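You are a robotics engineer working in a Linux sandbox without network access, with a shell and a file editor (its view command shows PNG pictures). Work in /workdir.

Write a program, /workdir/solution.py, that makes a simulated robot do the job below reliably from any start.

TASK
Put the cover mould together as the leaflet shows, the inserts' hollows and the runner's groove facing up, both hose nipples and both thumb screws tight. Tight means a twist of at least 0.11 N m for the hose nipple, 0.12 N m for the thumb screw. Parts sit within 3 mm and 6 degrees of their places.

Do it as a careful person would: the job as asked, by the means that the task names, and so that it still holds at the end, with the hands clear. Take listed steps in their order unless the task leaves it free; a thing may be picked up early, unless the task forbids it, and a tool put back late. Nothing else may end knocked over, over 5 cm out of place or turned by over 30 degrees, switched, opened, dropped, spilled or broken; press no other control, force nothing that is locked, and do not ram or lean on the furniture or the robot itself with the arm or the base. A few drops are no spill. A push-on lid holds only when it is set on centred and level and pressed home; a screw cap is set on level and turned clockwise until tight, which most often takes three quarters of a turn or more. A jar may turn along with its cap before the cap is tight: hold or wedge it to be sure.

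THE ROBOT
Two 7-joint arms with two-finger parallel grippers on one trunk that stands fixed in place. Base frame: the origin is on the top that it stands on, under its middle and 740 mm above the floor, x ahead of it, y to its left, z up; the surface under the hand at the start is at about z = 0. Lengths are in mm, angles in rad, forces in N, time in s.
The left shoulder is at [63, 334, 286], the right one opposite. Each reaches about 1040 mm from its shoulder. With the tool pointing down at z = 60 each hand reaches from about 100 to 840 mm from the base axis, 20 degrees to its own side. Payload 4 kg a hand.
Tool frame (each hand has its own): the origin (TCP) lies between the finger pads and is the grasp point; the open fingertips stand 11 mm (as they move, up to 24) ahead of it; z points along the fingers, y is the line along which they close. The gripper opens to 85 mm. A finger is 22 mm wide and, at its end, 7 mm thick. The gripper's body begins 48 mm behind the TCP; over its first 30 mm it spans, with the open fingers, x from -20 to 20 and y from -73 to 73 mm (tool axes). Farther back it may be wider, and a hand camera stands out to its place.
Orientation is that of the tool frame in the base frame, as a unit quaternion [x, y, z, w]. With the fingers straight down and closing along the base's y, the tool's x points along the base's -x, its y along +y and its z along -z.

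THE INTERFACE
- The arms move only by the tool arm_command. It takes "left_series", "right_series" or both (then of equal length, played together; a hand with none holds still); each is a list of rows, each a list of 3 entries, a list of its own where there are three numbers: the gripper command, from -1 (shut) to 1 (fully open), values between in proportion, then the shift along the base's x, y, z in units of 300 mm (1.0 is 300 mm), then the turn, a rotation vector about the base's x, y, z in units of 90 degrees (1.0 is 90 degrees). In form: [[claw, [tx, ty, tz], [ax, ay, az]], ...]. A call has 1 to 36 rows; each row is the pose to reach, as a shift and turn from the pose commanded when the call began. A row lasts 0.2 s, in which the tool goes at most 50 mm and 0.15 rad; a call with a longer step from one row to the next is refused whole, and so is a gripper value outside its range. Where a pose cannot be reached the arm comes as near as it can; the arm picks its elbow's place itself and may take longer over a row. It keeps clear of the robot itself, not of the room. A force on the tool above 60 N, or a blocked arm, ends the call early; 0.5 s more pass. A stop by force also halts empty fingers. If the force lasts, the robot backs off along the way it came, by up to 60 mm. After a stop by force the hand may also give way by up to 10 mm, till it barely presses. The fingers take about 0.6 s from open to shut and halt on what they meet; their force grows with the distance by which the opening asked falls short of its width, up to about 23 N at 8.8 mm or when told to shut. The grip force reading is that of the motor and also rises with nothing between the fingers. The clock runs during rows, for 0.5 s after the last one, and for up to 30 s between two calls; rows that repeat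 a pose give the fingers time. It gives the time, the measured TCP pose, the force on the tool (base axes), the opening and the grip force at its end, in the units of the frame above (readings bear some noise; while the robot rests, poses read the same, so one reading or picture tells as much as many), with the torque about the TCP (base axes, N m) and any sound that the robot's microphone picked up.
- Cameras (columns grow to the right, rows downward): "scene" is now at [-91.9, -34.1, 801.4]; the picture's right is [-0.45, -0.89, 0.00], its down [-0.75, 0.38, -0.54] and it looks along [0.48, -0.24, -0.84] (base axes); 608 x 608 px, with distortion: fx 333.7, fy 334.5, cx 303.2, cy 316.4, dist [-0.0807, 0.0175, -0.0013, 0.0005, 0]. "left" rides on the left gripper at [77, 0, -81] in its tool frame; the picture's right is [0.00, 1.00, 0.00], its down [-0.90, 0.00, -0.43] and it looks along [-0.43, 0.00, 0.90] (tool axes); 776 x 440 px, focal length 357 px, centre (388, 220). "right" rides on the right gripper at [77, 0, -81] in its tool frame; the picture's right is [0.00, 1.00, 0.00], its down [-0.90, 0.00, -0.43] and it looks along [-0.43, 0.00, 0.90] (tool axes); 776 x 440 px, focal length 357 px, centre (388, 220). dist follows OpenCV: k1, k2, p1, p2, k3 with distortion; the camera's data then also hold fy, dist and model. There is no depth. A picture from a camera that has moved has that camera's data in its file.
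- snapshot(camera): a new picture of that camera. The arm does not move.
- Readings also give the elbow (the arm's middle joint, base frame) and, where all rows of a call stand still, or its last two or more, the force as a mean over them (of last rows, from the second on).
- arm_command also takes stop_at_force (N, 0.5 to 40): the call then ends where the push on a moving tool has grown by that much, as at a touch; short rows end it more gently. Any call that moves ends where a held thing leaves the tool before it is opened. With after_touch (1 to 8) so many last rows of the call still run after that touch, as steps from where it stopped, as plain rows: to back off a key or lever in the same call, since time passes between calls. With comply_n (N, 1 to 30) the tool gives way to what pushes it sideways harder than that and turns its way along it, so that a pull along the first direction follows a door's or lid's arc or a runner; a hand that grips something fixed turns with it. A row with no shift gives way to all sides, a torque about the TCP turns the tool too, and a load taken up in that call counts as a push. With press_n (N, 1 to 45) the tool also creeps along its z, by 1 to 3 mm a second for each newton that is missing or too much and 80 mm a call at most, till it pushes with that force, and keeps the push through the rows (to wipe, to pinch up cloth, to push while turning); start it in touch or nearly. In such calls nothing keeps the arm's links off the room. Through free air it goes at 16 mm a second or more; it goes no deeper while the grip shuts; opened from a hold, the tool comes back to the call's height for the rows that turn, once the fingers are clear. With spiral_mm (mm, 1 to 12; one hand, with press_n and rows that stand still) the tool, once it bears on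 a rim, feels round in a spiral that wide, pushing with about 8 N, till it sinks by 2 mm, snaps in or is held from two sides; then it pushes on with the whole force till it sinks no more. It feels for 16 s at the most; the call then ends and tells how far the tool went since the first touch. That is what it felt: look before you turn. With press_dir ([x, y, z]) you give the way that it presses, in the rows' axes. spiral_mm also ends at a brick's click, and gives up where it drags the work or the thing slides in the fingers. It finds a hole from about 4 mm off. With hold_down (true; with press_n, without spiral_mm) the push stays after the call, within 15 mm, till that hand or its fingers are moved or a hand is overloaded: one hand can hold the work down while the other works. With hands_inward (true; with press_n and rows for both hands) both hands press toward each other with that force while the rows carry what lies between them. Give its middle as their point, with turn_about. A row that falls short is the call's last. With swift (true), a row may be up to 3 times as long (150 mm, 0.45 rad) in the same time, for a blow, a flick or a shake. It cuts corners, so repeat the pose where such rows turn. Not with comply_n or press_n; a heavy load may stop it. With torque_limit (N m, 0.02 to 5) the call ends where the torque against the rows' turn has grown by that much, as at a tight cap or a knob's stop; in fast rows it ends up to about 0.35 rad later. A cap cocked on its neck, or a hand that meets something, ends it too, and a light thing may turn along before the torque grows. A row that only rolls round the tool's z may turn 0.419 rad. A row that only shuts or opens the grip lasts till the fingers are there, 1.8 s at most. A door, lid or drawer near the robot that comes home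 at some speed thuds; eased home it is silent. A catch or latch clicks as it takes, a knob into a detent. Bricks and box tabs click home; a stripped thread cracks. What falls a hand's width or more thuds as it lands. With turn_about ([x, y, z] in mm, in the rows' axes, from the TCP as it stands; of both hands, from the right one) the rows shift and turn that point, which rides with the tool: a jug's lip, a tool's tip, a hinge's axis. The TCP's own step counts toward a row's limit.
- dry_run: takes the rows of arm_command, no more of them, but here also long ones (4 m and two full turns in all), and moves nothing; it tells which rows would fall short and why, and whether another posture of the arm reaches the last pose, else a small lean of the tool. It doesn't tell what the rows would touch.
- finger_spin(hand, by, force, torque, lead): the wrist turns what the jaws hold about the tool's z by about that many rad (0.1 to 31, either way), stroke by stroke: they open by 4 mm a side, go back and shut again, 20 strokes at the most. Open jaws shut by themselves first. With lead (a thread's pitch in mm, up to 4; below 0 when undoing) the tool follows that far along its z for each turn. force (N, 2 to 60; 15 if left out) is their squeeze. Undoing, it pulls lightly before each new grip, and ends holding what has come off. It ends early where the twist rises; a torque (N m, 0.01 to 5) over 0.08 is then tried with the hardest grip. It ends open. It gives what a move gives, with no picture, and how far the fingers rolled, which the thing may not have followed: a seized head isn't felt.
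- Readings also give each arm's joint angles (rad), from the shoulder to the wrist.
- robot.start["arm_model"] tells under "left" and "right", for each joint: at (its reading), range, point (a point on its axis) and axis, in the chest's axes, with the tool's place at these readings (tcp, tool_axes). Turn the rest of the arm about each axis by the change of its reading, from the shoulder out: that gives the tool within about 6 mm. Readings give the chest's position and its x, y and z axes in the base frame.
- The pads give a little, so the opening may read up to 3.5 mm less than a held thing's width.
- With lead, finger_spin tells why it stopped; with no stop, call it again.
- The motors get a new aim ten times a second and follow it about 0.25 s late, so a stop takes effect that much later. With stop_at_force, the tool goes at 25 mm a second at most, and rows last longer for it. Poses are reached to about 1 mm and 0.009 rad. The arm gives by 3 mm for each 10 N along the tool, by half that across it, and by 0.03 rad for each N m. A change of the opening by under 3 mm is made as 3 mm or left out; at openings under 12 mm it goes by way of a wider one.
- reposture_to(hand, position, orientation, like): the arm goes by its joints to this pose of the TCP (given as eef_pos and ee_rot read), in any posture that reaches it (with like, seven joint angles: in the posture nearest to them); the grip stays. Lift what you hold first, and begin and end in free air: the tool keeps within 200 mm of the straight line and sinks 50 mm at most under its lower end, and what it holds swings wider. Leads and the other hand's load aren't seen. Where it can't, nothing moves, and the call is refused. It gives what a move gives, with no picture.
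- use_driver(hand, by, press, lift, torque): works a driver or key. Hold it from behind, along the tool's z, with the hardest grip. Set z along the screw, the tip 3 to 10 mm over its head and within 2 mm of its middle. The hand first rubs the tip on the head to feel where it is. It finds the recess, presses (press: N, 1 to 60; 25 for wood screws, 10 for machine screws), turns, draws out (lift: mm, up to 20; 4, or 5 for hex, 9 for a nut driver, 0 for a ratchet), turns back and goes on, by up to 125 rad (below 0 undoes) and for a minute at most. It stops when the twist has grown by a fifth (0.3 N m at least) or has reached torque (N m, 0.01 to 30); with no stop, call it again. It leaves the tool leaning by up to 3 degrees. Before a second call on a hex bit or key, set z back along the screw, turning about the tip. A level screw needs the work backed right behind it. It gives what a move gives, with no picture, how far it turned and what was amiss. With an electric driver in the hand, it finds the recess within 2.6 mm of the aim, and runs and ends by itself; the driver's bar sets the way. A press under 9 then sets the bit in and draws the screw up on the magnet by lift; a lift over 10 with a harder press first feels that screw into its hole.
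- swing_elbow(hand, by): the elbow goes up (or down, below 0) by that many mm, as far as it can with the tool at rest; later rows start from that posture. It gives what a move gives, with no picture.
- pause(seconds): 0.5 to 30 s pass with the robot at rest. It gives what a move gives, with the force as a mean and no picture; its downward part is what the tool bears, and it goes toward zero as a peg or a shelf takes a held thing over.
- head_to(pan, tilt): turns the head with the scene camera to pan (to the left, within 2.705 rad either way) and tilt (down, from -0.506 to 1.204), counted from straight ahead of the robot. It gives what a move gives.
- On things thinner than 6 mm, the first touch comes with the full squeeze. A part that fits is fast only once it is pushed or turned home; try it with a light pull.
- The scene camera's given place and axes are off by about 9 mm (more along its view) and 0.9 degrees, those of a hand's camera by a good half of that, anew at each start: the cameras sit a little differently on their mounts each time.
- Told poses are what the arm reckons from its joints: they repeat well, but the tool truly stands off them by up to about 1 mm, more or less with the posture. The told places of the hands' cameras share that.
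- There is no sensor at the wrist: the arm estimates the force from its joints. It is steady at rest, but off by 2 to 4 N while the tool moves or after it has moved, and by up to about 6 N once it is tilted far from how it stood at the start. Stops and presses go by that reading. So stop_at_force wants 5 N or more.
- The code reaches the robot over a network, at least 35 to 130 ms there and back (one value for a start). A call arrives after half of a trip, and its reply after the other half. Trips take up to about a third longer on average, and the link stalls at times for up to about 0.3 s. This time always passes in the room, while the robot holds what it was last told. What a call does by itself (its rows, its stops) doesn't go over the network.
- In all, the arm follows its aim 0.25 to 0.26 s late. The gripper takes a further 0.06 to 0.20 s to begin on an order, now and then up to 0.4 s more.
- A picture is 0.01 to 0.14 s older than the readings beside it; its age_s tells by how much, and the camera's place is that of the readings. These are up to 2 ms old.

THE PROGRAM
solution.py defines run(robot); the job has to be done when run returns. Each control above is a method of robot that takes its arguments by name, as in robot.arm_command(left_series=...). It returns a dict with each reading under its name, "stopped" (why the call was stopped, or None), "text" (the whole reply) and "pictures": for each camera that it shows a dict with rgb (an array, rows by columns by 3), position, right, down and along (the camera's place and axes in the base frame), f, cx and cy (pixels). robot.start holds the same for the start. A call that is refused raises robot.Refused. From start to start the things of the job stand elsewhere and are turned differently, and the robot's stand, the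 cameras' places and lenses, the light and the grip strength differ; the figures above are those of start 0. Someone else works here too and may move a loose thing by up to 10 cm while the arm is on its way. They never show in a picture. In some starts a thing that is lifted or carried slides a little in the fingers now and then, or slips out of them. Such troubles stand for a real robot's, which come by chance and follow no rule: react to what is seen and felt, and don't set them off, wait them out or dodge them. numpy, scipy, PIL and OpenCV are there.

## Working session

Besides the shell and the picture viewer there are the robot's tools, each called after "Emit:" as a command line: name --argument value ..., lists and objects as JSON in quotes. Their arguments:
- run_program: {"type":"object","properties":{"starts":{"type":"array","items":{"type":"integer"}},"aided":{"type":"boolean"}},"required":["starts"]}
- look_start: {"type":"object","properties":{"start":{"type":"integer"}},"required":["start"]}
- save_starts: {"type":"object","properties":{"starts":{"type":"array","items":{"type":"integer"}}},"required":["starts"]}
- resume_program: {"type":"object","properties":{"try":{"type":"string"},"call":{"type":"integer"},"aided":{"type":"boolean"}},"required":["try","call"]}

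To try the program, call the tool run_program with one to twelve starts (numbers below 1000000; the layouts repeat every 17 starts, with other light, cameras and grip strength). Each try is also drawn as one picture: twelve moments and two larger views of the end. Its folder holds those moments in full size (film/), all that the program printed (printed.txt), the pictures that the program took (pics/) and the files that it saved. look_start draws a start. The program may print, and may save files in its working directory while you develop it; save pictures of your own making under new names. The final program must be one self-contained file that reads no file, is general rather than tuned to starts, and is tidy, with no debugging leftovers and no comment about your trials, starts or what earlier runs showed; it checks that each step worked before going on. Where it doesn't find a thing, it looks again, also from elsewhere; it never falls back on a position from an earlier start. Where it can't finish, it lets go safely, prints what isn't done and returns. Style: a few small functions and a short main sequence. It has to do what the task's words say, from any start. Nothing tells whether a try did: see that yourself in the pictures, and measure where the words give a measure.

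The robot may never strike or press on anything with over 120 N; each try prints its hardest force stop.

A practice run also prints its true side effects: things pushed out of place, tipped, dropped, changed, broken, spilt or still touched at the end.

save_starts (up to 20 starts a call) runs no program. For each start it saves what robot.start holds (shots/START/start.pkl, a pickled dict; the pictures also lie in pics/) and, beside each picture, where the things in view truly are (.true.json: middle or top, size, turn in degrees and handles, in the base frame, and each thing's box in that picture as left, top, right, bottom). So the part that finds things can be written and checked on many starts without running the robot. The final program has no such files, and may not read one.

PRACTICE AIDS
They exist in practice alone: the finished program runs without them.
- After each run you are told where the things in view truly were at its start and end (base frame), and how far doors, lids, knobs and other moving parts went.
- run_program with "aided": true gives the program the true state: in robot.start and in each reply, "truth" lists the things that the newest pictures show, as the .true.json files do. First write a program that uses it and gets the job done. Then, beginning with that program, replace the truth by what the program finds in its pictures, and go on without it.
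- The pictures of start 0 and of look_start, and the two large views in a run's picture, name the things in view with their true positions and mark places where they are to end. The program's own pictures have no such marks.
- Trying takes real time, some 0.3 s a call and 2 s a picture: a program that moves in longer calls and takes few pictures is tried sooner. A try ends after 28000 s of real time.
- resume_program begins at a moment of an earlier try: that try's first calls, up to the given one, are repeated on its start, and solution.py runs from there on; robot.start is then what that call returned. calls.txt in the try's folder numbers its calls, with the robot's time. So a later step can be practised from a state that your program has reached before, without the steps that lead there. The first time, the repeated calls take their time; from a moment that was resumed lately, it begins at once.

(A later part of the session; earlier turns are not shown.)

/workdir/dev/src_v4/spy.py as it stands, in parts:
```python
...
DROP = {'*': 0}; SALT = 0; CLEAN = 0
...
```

Emit:
run_program --starts '[34,36,39,41,42,47,49,50,52]' --aided true

```text
start 34: the program ran to its end; ended at 2191 s after 850 calls; force stops 0; side effects: none; picture: runs/019_start34/film.png
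truly, at the start (base frame, mm): runner bar middle [456.0, 60.0, 15.0], turned 115.0 degrees; cavity insert middle [273.0, -21.0, 15.0], turned -56.0 degrees; cavity insert middle [461.0, -50.0, 15.0], turned -127.0 degrees; cavity insert middle [150.0, -250.0, 15.0], turned -144.0 degrees; cavity insert middle [311.0, 95.0, 15.0], turned 133.0 degrees; guide pillar middle [310.0, -413.0, 34.0], turned -90.0 degrees; guide pillar middle [310.0, -463.0, 34.0], turned -90.0 degrees; guide pillar middle [310.0, -513.0, 34.0], turned -90.0 degrees; guide pillar middle [310.0, -563.0, 34.0], turned -90.0 degrees; top plate middle [452.0, -202.0, 10.0], turned -87.0 degrees; guide bush middle [398.0, -454.0, 9.0], turned -79.0 degrees; guide bush middle [428.0, -544.0, 9.0], turned -168.0 degrees; guide bush middle [504.0, -448.0, 9.0], turned -71.0 degrees; sprue bush middle [224.0, -514.0, 15.0], turned 170.0 degrees; locating ring middle [529.0, -567.0, 5.0], turned -10.0 degrees; hose nipple middle [193.0, -188.0, 20.0], turned -36.0 degrees
truly, at the end (base frame, mm): guide pillar middle [255.0, -298.0, 42.0], turned -57.0 degrees; guide pillar middle [254.0, -142.0, 42.0], turned -101.0 degrees; guide pillar middle [347.0, -297.0, 42.0], turned -11.0 degrees; guide pillar middle [345.0, -141.0, 42.0], turned 123.0 degrees; top plate middle [300.0, -220.0, 52.0], turned -89.0 degrees; guide bush middle [345.0, -141.0, 51.0], turned 39.0 degrees; guide bush middle [256.0, -299.0, 51.0], turned 53.0 degrees; guide bush middle [348.0, -297.0, 51.0], turned -80.0 degrees; guide bush middle [253.0, -143.0, 51.0], turned -81.0 degrees; sprue bush middle [300.0, -220.0, 57.0], turned -167.0 degrees; locating ring middle [301.0, -219.0, 67.0], turned -90.0 degrees; hose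 nipple middle [300.0, -99.0, 43.0], turned 45.0 degrees; hose nipple middle [300.0, -341.0, 43.0], turned 20.0 degrees; thumb screw middle [301.0, -241.0, 73.0], turned 67.0 degrees; thumb screw middle [300.0, -199.0, 73.0], turned -150.0 degrees; mould base middle [300.0, -220.0, 15.0], turned -90.0 degrees
robot time 2191.0 calls 850 pictures 142 cpu 110 []

start 36: the program ran to its end; ended at 1785 s after 681 calls; force stops 0; side effects: none; picture: runs/019_start36/film.png
truly, at the start (base frame, mm): runner bar middle [409.0, 328.0, 15.0], turned 117.0 degrees; cavity insert middle [351.0, 211.0, 15.0], turned -170.0 degrees; cavity insert middle [162.0, 161.0, 15.0], turned 133.0 degrees; cavity insert middle [559.0, 279.0, 15.0], turned 113.0 degrees; cavity insert middle [249.0, 324.0, 15.0], turned 19.0 degrees; guide pillar middle [310.0, -213.0, 34.0], turned -90.0 degrees; guide pillar middle [310.0, -263.0, 34.0], turned -90.0 degrees; guide pillar middle [310.0, -313.0, 34.0], turned -90.0 degrees; guide pillar middle [310.0, -363.0, 34.0], turned -90.0 degrees; top plate middle [464.0, -2.0, 10.0], turned -90.0 degrees; guide bush middle [430.0, -257.0, 9.0], turned 6.0 degrees; guide bush middle [141.0, -65.0, 9.0], turned 39.0 degrees; guide bush middle [64.0, -256.0, 9.0], turned -98.0 degrees; guide bush middle [396.0, -154.0, 9.0], turned 143.0 degrees; sprue bush middle [377.0, -395.0, 15.0], turned -51.0 degrees; locating ring middle [462.0, -345.0, 5.0], turned 146.0 degrees
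truly, at the end (base frame, mm): runner bar middle [300.0, -20.0, 27.0], turned 90.0 degrees; cavity insert middle [281.0, -67.0, 27.0], turned -90.0 degrees; cavity insert middle [319.0, -67.0, 27.0], turned 90.0 degrees; cavity insert middle [281.0, 27.0, 27.0], turned -90.0 degrees; guide pillar middle [255.0, -98.0, 42.0], turned -56.0 degrees; guide pillar middle [254.0, 58.0, 42.0], turned -101.0 degrees; guide pillar middle [346.0, -98.0, 42.0], turned 25.0 degrees; guide pillar middle [346.0, 58.0, 42.0], turned 76.0 degrees; top plate middle [300.0, -20.0, 52.0], turned -89.0 degrees; guide bush middle [253.0, 58.0, 51.0], turned -13.0 degrees; guide bush middle [255.0, -98.0, 51.0], turned 19.0 degrees; guide bush middle [345.0, 59.0, 51.0], turned 14.0 degrees; guide bush middle [347.0, -97.0, 51.0], turned -179.0 degrees; sprue bush middle [300.0, -20.0, 57.0], turned -74.0 degrees; locating ring middle [300.0, -20.0, 67.0], turned -89.0 degrees; hose nipple middle [300.0, 101.0, 43.0], turned 71.0 degrees
robot time 1784.8 calls 681 pictures 106 cpu 142 []

start 39: the program ran to its end; ended at 1749 s after 644 calls; force stops 0; side effects: none; picture: runs/019_start39/film.png
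truly, at the start (base frame, mm): runner bar middle [307.0, 194.0, 15.0], turned -93.0 degrees; cavity insert middle [317.0, 103.0, 15.0], turned -86.0 degrees; cavity insert middle [382.0, 148.0, 15.0], turned 98.0 degrees; cavity insert middle [211.0, 261.0, 15.0], turned -7.0 degrees; cavity insert middle [488.0, 52.0, 15.0], turned -147.0 degrees; guide pillar middle [310.0, -313.0, 34.0], turned -90.0 degrees; guide pillar middle [310.0, -363.0, 34.0], turned -90.0 degrees; guide pillar middle [310.0, -413.0, 34.0], turned -90.0 degrees; guide pillar middle [310.0, -463.0, 34.0], turned -90.0 degrees; top plate middle [460.0, -90.0, 10.0], turned -90.0 degrees; guide bush middle [371.0, -488.0, 9.0], turned -87.0 degrees; guide bush middle [143.0, -110.0, 9.0], turned -9.0 degrees; guide bush middle [406.0, -292.0, 9.0], turned 139.0 degrees; sprue bush middle [111.0, -216.0, 15.0], turned 174.0 degrees; locating ring middle [409.0, -391.0, 5.0], turned -136.0 degrees; hose nipple middle [522.0, -425.0, 20.0], turned -113.0 degrees
truly, at the end (base frame, mm): runner bar middle [300.0, -120.0, 27.0], turned -90.0 degrees; cavity insert middle [281.0, -73.0, 27.0], turned -90.0 degrees; cavity insert middle [319.0, -167.0, 27.0], turned 90.0 degrees; cavity insert middle [319.0, -73.0, 27.0], turned -90.0 degrees; cavity insert middle [281.0, -167.0, 27.0], turned -90.0 degrees; guide pillar middle [254.0, -198.0, 42.0], turned -56.0 degrees; guide pillar middle [253.0, -43.0, 42.0], turned -79.0 degrees; guide pillar middle [346.0, -198.0, 42.0], turned 11.0 degrees; guide pillar middle [345.0, -42.0, 42.0], turned 57.0 degrees; top plate middle [299.0, -120.0, 52.0], turned -89.0 degrees; guide bush middle [345.0, -42.0, 51.0], turned 139.0 degrees; guide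 bush middle [346.0, -198.0, 51.0], turned -38.0 degrees; guide bush middle [253.0, -43.0, 51.0], turned -77.0 degrees; guide bush middle [254.0, -199.0, 51.0], turned 167.0 degrees; sprue bush middle [299.0, -120.0, 57.0], turned 115.0 degrees; locating ring middle [298.0, -120.0, 67.0], turned -90.0 degrees
robot time 1749.2 calls 644 pictures 100 cpu 139 []

start 41: the program ran to its end; ended at 2303 s after 888 calls; force stops 0; side effects: none; picture: runs/019_start41/film.png
truly, at the start (base frame, mm): runner bar middle [256.0, 289.0, 15.0], turned 76.0 degrees; cavity insert middle [484.0, 261.0, 15.0], turned -140.0 degrees; cavity insert middle [362.0, 361.0, 15.0], turned -165.0 degrees; cavity insert middle [343.0, 196.0, 15.0], turned -179.0 degrees; cavity insert middle [189.0, 373.0, 15.0], turned 142.0 degrees; guide pillar middle [310.0, -213.0, 34.0], turned -90.0 degrees; guide pillar middle [310.0, -263.0, 34.0], turned -90.0 degrees; guide pillar middle [310.0, -313.0, 34.0], turned -90.0 degrees; guide pillar middle [310.0, -363.0, 34.0], turned -90.0 degrees; top plate middle [448.0, -10.0, 10.0], turned -90.0 degrees; guide bush middle [379.0, -253.0, 9.0], turned 60.0 degrees; guide bush middle [335.0, -415.0, 9.0], turned -91.0 degrees; guide bush middle [100.0, -71.0, 9.0], turned -119.0 degrees; guide bush middle [448.0, -202.0, 9.0], turned -18.0 degrees; sprue bush middle [475.0, -328.0, 15.0], turned 107.0 degrees; locating ring middle [546.0, -290.0, 5.0], turned 21.0 degrees
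truly, at the end (base frame, mm): guide pillar middle [254.0, -98.0, 42.0], turned -61.0 degrees; guide pillar middle [254.0, 58.0, 42.0], turned -103.0 degrees; guide pillar middle [346.0, -98.0, 42.0], turned -11.0 degrees; guide pillar middle [346.0, 58.0, 42.0], turned 79.0 degrees; top plate middle [300.0, -20.0, 52.0], turned -91.0 degrees; guide bush middle [255.0, 59.0, 51.0], turned 22.0 degrees; guide bush middle [347.0, 57.0, 51.0], turned 43.0 degrees; guide bush middle [345.0, -98.0, 51.0], turned -19.0 degrees; guide bush middle [253.0, -97.0, 51.0], turned 20.0 degrees; sprue bush middle [300.0, -20.0, 57.0], turned 159.0 degrees; locating ring middle [300.0, -20.0, 67.0], turned 89.0 degrees; hose nipple middle [300.0, 101.0, 43.0], turned 48.0 degrees; hose nipple middle [300.0, -141.0, 43.0], turned 179.0 degrees; thumb screw middle [300.0, 1.0, 73.0], turned -123.0 degrees; thumb screw middle [300.0, -41.0, 73.0], turned 122.0 degrees; orange plug middle [269.0, 576.0, 6.0], turned -90.0 degrees
robot time 2302.7 calls 888 pictures 137 cpu 155 []

start 42: the program ran to its end; ended at 1979 s after 768 calls; force stops 0; side effects: none; picture: runs/019_start42/film.png
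truly, at the start (base frame, mm): runner bar middle [502.0, -152.0, 15.0], turned -178.0 degrees; cavity insert middle [260.0, -126.0, 15.0], turned 95.0 degrees; cavity insert middle [37.0, -216.0, 15.0], turned 3.0 degrees; cavity insert middle [381.0, -94.0, 15.0], turned 154.0 degrees; cavity insert middle [484.0, 23.0, 15.0], turned 154.0 degrees; guide pillar middle [310.0, -513.0, 34.0], turned -90.0 degrees; guide pillar middle [310.0, -563.0, 34.0], turned -90.0 degrees; guide pillar middle [310.0, -613.0, 34.0], turned -90.0 degrees; guide pillar middle [310.0, -663.0, 34.0], turned -90.0 degrees; top plate middle [460.0, -295.0, 10.0], turned -92.0 degrees; guide bush middle [135.0, -646.0, 9.0], turned -14.0 degrees; guide bush middle [113.0, -454.0, 9.0], turned 32.0 degrees; guide bush middle [170.0, -534.0, 9.0], turned 111.0 degrees; guide bush middle [368.0, -508.0, 9.0], turned 168.0 degrees; sprue bush middle [457.0, -156.0, 15.0], turned -101.0 degrees; locating ring middle [448.0, -523.0, 5.0], turned 12.0 degrees
truly, at the end (base frame, mm): runner bar middle [300.0, -320.0, 27.0], turned 90.0 degrees; cavity insert middle [319.0, -367.0, 27.0], turned 90.0 degrees; cavity insert middle [281.0, -273.0, 27.0], turned 90.0 degrees; cavity insert middle [281.0, -367.0, 27.0], turned 90.0 degrees; guide pillar middle [254.0, -398.0, 42.0], turned -56.0 degrees; guide pillar middle [346.0, -398.0, 42.0], turned -14.0 degrees; top plate middle [299.0, -319.0, 52.0], turned 91.0 degrees; guide bush middle [346.0, -397.0, 51.0], turned 123.0 degrees; guide bush middle [344.0, -241.0, 51.0], turned 7.0 degrees; guide bush middle [253.0, -242.0, 51.0], turned 106.0 degrees; guide bush middle [254.0, -398.0, 51.0], turned 139.0 degrees; sprue bush middle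 [299.0, -319.0, 57.0], turned -115.0 degrees; locating ring middle [298.0, -319.0, 67.0], turned 91.0 degrees; hose nipple middle [300.0, -441.0, 43.0], turned 150.0 degrees; hose nipple middle [300.0, -199.0, 43.0], turned -34.0 degrees; thumb screw middle [299.0, -340.0, 73.0], turned 62.0 degrees
robot time 1978.8 calls 768 pictures 125 cpu 110 []

start 47: the program ran to its end; ended at 1749 s after 649 calls; force stops 0; side effects: none; picture: runs/019_start47/film.png
truly, at the start (base frame, mm): runner bar middle [314.0, 185.0, 15.0], turned 45.0 degrees; cavity insert middle [174.0, 114.0, 15.0], turned 13.0 degrees; cavity insert middle [340.0, 320.0, 15.0], turned -136.0 degrees; cavity insert middle [458.0, 356.0, 15.0], turned 57.0 degrees; cavity insert middle [149.0, 251.0, 15.0], turned 73.0 degrees; guide pillar middle [310.0, -213.0, 34.0], turned -90.0 degrees; guide pillar middle [310.0, -263.0, 34.0], turned -90.0 degrees; guide pillar middle [310.0, -313.0, 34.0], turned -90.0 degrees; guide pillar middle [310.0, -363.0, 34.0], turned -90.0 degrees; top plate middle [451.0, 60.0, 10.0], turned -97.0 degrees; guide bush middle [187.0, 48.0, 9.0], turned -11.0 degrees; guide bush middle [392.0, -240.0, 9.0], turned 117.0 degrees; guide bush middle [80.0, -200.0, 9.0], turned 19.0 degrees; guide bush middle [423.0, -328.0, 9.0], turned 142.0 degrees; sprue bush middle [489.0, -163.0, 15.0], turned -69.0 degrees; locating ring middle [419.0, -107.0, 5.0], turned -12.0 degrees
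truly, at the end (base frame, mm): guide pillar middle [254.0, -98.0, 42.0], turned -56.0 degrees; guide pillar middle [254.0, 58.0, 42.0], turned -101.0 degrees; guide pillar middle [346.0, -98.0, 42.0], turned -12.0 degrees; guide pillar middle [346.0, 58.0, 42.0], turned 79.0 degrees; top plate middle [301.0, -20.0, 52.0], turned -90.0 degrees; guide bush middle [254.0, 58.0, 51.0], turned -79.0 degrees; guide bush middle [254.0, -98.0, 51.0], turned 160.0 degrees; guide bush middle [347.0, 58.0, 51.0], turned 105.0 degrees; guide bush middle [346.0, -98.0, 51.0], turned -134.0 degrees; sprue bush middle [301.0, -20.0, 57.0], turned -59.0 degrees; locating ring middle [301.0, -20.0, 67.0], turned -90.0 degrees; hose nipple middle [300.0, 101.0, 43.0], turned 146.0 degrees; hose nipple middle [300.0, -141.0, 43.0], turned 134.0 degrees; thumb screw middle [301.0, -41.0, 73.0], turned -61.0 degrees; thumb screw middle [301.0, 1.0, 73.0], turned 49.0 degrees; orange plug middle [269.0, 576.0, 6.0], turned -90.0 degrees
robot time 1748.8 calls 649 pictures 101 cpu 185 []

start 49: the program ran to its end; ended at 1643 s after 631 calls; force stops 0; side effects: none; picture: runs/019_start49/film.png
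truly, at the start (base frame, mm): runner bar middle [154.0, -342.0, 15.0], turned 172.0 degrees; cavity insert middle [146.0, -79.0, 15.0], turned 97.0 degrees; cavity insert middle [434.0, -100.0, 15.0], turned -165.0 degrees; cavity insert middle [332.0, -90.0, 15.0], turned -121.0 degrees; cavity insert middle [516.0, 1.0, 15.0], turned -153.0 degrees; guide pillar middle [310.0, -513.0, 34.0], turned -90.0 degrees; guide pillar middle [310.0, -563.0, 34.0], turned -90.0 degrees; guide pillar middle [310.0, -613.0, 34.0], turned -90.0 degrees; guide pillar middle [310.0, -663.0, 34.0], turned -90.0 degrees; top plate middle [449.0, -268.0, 10.0], turned -89.0 degrees; guide bush middle [398.0, -470.0, 9.0], turned -53.0 degrees; guide bush middle [499.0, -413.0, 9.0], turned -89.0 degrees; guide bush middle [489.0, -532.0, 9.0], turned 132.0 degrees; guide bush middle [51.0, -567.0, 9.0], turned -49.0 degrees; sprue bush middle [377.0, -622.0, 15.0], turned 61.0 degrees; locating ring middle [448.0, -604.0, 5.0], turned 21.0 degrees
truly, at the end (base frame, mm): cavity insert middle [281.0, -273.0, 27.0], turned 90.0 degrees; cavity insert middle [319.0, -367.0, 27.0], turned -90.0 degrees; cavity insert middle [281.0, -367.0, 27.0], turned -90.0 degrees; guide pillar middle [254.0, -398.0, 42.0], turned -59.0 degrees; guide pillar middle [254.0, -242.0, 42.0], turned -56.0 degrees; guide pillar middle [346.0, -398.0, 42.0], turned -8.0 degrees; guide pillar middle [346.0, -242.0, 42.0], turned 101.0 degrees; top plate middle [301.0, -320.0, 52.0], turned -90.0 degrees; guide bush middle [255.0, -398.0, 51.0], turned -20.0 degrees; guide bush middle [347.0, -398.0, 51.0], turned -52.0 degrees; guide bush middle [255.0, -242.0, 51.0], turned 158.0 degrees; guide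 bush middle [347.0, -242.0, 51.0], turned -83.0 degrees; sprue bush middle [301.0, -320.0, 57.0], turned 98.0 degrees; locating ring middle [301.0, -321.0, 67.0], turned 92.0 degrees; hose nipple middle [300.0, -441.0, 43.0], turned 166.0 degrees; hose nipple middle [300.0, -199.0, 43.0], turned -121.0 degrees
robot time 1643.1 calls 631 pictures 100 cpu 81 []

start 50: the program ran to its end; ended at 2044 s after 783 calls; force stops 0; side effects: none; picture: runs/019_start50/film.png
truly, at the start (base frame, mm): runner bar middle [190.0, 118.0, 15.0], turned 8.0 degrees; cavity insert middle [-11.0, 140.0, 15.0], turned -40.0 degrees; cavity insert middle [416.0, 176.0, 15.0], turned 142.0 degrees; cavity insert middle [121.0, 151.0, 15.0], turned -128.0 degrees; cavity insert middle [273.0, 127.0, 15.0], turned 90.0 degrees; guide pillar middle [210.0, -313.0, 34.0], turned -90.0 degrees; guide pillar middle [210.0, -363.0, 34.0], turned -90.0 degrees; guide pillar middle [210.0, -413.0, 34.0], turned -90.0 degrees; guide pillar middle [210.0, -463.0, 34.0], turned -90.0 degrees; top plate middle [358.0, -81.0, 10.0], turned -89.0 degrees; guide bush middle [29.0, -409.0, 9.0], turned 100.0 degrees; guide bush middle [361.0, -452.0, 9.0], turned -177.0 degrees; guide bush middle [426.0, -445.0, 9.0], turned 54.0 degrees; sprue bush middle [61.0, -159.0, 15.0], turned 63.0 degrees; locating ring middle [325.0, -368.0, 5.0], turned 103.0 degrees; hose nipple middle [314.0, -217.0, 20.0], turned -77.0 degrees
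truly, at the end (base frame, mm): guide pillar middle [154.0, -197.0, 42.0], turned -11.0 degrees; guide pillar middle [154.0, -41.0, 42.0], turned -123.0 degrees; guide pillar middle [246.0, -42.0, 42.0], turned -169.0 degrees; guide pillar middle [246.0, -198.0, 42.0], turned 0.0 degrees; top plate middle [200.0, -119.0, 52.0], turned -91.0 degrees; guide bush middle [245.0, -198.0, 51.0], turned -130.0 degrees; guide bush middle [246.0, -42.0, 51.0], turned -19.0 degrees; guide bush middle [153.0, -197.0, 51.0], turned 161.0 degrees; guide bush middle [155.0, -41.0, 51.0], turned 36.0 degrees; sprue bush middle [200.0, -119.0, 57.0], turned 100.0 degrees; locating ring middle [200.0, -119.0, 67.0], turned 90.0 degrees; hose nipple middle [200.0, -241.0, 43.0], turned -84.0 degrees; hose nipple middle [200.0, 1.0, 43.0], turned -22.0 degrees; thumb screw middle [200.0, -98.0, 73.0], turned -33.0 degrees; thumb screw middle [200.0, -140.0, 73.0], turned -147.0 degrees; white plug middle [169.0, 411.0, 6.0], turned -90.0 degrees
robot time 2044.1 calls 783 pictures 119 cpu 413 []

start 52: the program ran to its end; ended at 1961 s after 738 calls; force stops 0; side effects: none; picture: runs/019_start52/film.png
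truly, at the start (base frame, mm): runner bar middle [125.0, -8.0, 15.0], turned 56.0 degrees; cavity insert middle [153.0, 91.0, 15.0], turned 22.0 degrees; cavity insert middle [443.0, 168.0, 15.0], turned 42.0 degrees; cavity insert middle [314.0, 325.0, 15.0], turned 175.0 degrees; cavity insert middle [133.0, 208.0, 15.0], turned -116.0 degrees; guide pillar middle [310.0, -213.0, 34.0], turned -90.0 degrees; guide pillar middle [310.0, -263.0, 34.0], turned -90.0 degrees; guide pillar middle [310.0, -313.0, 34.0], turned -90.0 degrees; guide pillar middle [310.0, -363.0, 34.0], turned -90.0 degrees; top plate middle [459.0, 3.0, 10.0], turned -91.0 degrees; guide bush middle [54.0, -100.0, 9.0], turned -119.0 degrees; guide bush middle [145.0, -309.0, 9.0], turned 134.0 degrees; guide bush middle [556.0, -326.0, 9.0], turned -76.0 degrees; guide bush middle [380.0, -311.0, 9.0], turned 144.0 degrees; sprue bush middle [126.0, -158.0, 15.0], turned -147.0 degrees; locating ring middle [483.0, -317.0, 5.0], turned -66.0 degrees
truly, at the end (base frame, mm): guide pillar middle [254.0, -98.0, 42.0], turned -60.0 degrees; guide pillar middle [254.0, 58.0, 42.0], turned -106.0 degrees; guide pillar middle [346.0, -98.0, 42.0], turned -15.0 degrees; guide pillar middle [346.0, 58.0, 42.0], turned 76.0 degrees; top plate middle [299.0, -20.0, 52.0], turned -90.0 degrees; guide bush middle [346.0, -98.0, 51.0], turned -9.0 degrees; guide bush middle [345.0, 58.0, 51.0], turned 67.0 degrees; guide bush middle [253.0, 58.0, 51.0], turned -82.0 degrees; guide bush middle [254.0, -98.0, 51.0], turned -164.0 degrees; sprue bush middle [299.0, -20.0, 57.0], turned -125.0 degrees; locating ring middle [299.0, -20.0, 67.0], turned -90.0 degrees; hose nipple middle [300.0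, -141.0, 43.0], turned -86.0 degrees; hose nipple middle [300.0, 101.0, 43.0], turned 92.0 degrees; thumb screw middle [299.0, -41.0, 73.0], turned 154.0 degrees; thumb screw middle [299.0, 1.0, 73.0], turned 9.0 degrees; orange plug middle [269.0, 576.0, 6.0], turned -90.0 degrees
robot time 1961.2 calls 738 pictures 109 cpu 170 []
```

```bash
cd /workdir/runs; cat > ../dev/sm.sh <<'E'
cd /workdir/runs; for r in $1*; do echo "--- $r L$((${r#*start}%17)) spun: $(grep -h '^  spun' $r/log.txt | cut -c8- | tr '\n' ';')"; grep -h "Setback\|leant\|^=>\|REFUSED\|^DROP\|^missing \['\|Not done\|examined\|Traceback\|seek" $r/log.txt | cut -c1-${W:-130} | uniq -c | cut -c7- | head -${N:-14}; done
E
sh ../dev/sm.sh 019
```

```text
--- 019_start34 L0 spun: 18.69 0.2;18.69 0.2;31.91 0.2;32.03 0.2;
1 Setback: the cavity insert is no longer where it was
1 Setback: the held thing left the tool
1 Setback: the right hand met something on its way down
2 Setback: the right arm has no clear way
2 Setback: the held thing left the tool
--- 019_start36 L2 spun: 18.69 0.2;18.69 0.2;31.91 0.2;31.91 0.2;
1 Setback: stopped (right hand): the held thing left the tool
--- 019_start39 L5 spun: 18.69 0.2;18.69 0.2;31.91 0.2;34.4 0.2;
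1 Setback: the cavity insert is no longer where it was
1   examined thumb screw [ 0.82 -0.85 4.24 -0.87 -0.48 0.15] 0.85 []
--- 019_start41 L7 spun: 23.49 0.2;20.04 0.2;42.47 0.125;42.89 0.125;
1 Setback: stopped (left hand): the held thing left the tool
1 => hose nipple left [225.06 -95.92 10.32] -0.2 lean 1.75 w 39.5 # 200
1 => hose nipple right [418.6 160.67 10.17] -0.3 lean 1.00 w 22.2 # 282
1 REFUSED 12 [ 0 0.74 -0.82 2.27 -0.57 0.47 2.21] [309.88 91.46 79.68] # 325
1 REFUSED 25 [0 0.73 -0.82 2.27 -0.57 0.49 2.2 ] [309.88 91.46 79.68] # 327
1 REFUSED 45 [-0.03 0.65 -0.85 2.25 -0.57 0.57 2.15] [309.88 91.46 79.68] # 329
1 Setback: the right arm has no clear way
1 Setback: stopped (right hand): the held thing left the tool
1 Setback: the right hand met something on its way down
1 Setback: the grip on the guide bush reads 0 mm
--- 019_start42 L8 spun: 18.68 0.2;18.69 0.2;32.13 0.2;32.29 0.2;
1 Setback: the cavity insert is no longer where it was
2 Setback: the top plate doesn't go in
--- 019_start47 L13 spun: 18.69 0.2;18.71 0.2;31.91 0.2;32.1 0.2;
1 Setback: the cavity insert is no longer where it was
--- 019_start49 L15 spun: 18.69 0.2;18.69 0.2;32.45 0.2;32.08 0.2;
1 Setback: the right hand met something on its way down
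--- 019_start50 L16 spun: 18.69 0.2;18.69 0.2;32.99 0.2;37.77 0.2;
1 Setback: the right arm has no clear way
1 REFUSED 12 [ 0.68 0.53 1.23 2.32 0.31 1.26 -2.32] [257.31 -53.7 123.27] # 499
1 REFUSED 25 [ 0.26 0.35 0.51 2.06 -0.38 1.07 -1.19] [257.31 -53.7 123.27] # 502
1 REFUSED 45 [ 0.28 0.29 0.53 2.01 -0.34 1.16 -1.25] [257.31 -53.7 123.27] # 504
1 Setback: the right arm has no clear way
1 Setback: the guide bush is no longer where it was
--- 019_start52 L1 spun: 18.69 0.2;18.71 0.2;32.45 0.2;32.1 0.2;
1 => hose nipple right [ 419.81 -344.08 10.17] -0.3 lean 2.14 w 22.2 # 219
1 REFUSED 12 [ 0.95 1.06 -0.84 1.43 0.55 1.76 2.76] [291.23 91.45 83.08] # 262
1 REFUSED 25 [ 0.95 1.05 -0.85 1.43 0.54 1.77 2.76] [291.23 91.45 83.08] # 264
1 REFUSED 45 [ 0.95 1.05 -0.85 1.43 0.54 1.77 2.76] [291.23 91.45 83.08] # 266
1 Setback: the left arm has no clear way
1 REFUSED 12 [ 0.95 1.05 -0.85 1.43 0.54 1.77 2.76] [163.04 7.5 58.08] # 268
1 => thumb screw right [ 193.95 -278.68 15. ] -1.0 lean 2.34 w 18.2 # 626
```

```bash
cd /workdir/dev && cp -r src src_v5 && cat build.sh && sh build.sh final && wc /workdir/solution.py && wc -l src/*.py && grep -n "#D\|truth\|open(\|pickle" /workdir/solution.py | head
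```

```text
cd /workdir/dev/src
cat a_shapes.py b_view.py c_arm.py d_find.py e_bench.py f_plan.py g_work.py > ../all.py
if [ "$1" = final ]; then grep -v '#D$' ../all.py > /workdir/solution.py; else cat ../all.py $1 spy.py > /workdir/solution.py; fi
[ -n "$DROP" ] && sed -i "s/^DROP = .*/DROP = $DROP/" /workdir/solution.py
python3 -c "exec(open('/workdir/solution.py').read())"
 1679 10164 78415 /workdir/solution.py
  274 src/a_shapes.py
  180 src/b_view.py
   50 src/b_view0.py
  325 src/c_arm.py
  201 src/d_find.py
  199 src/e_bench.py
  156 src/f_plan.py
  365 src/g_work.py
   68 src/spy.py
   67 src/x1.py
   33 src/x2.py
   16 src/x3.py
   23 src/x4.py
   15 src/x5.py
 1972 total
```

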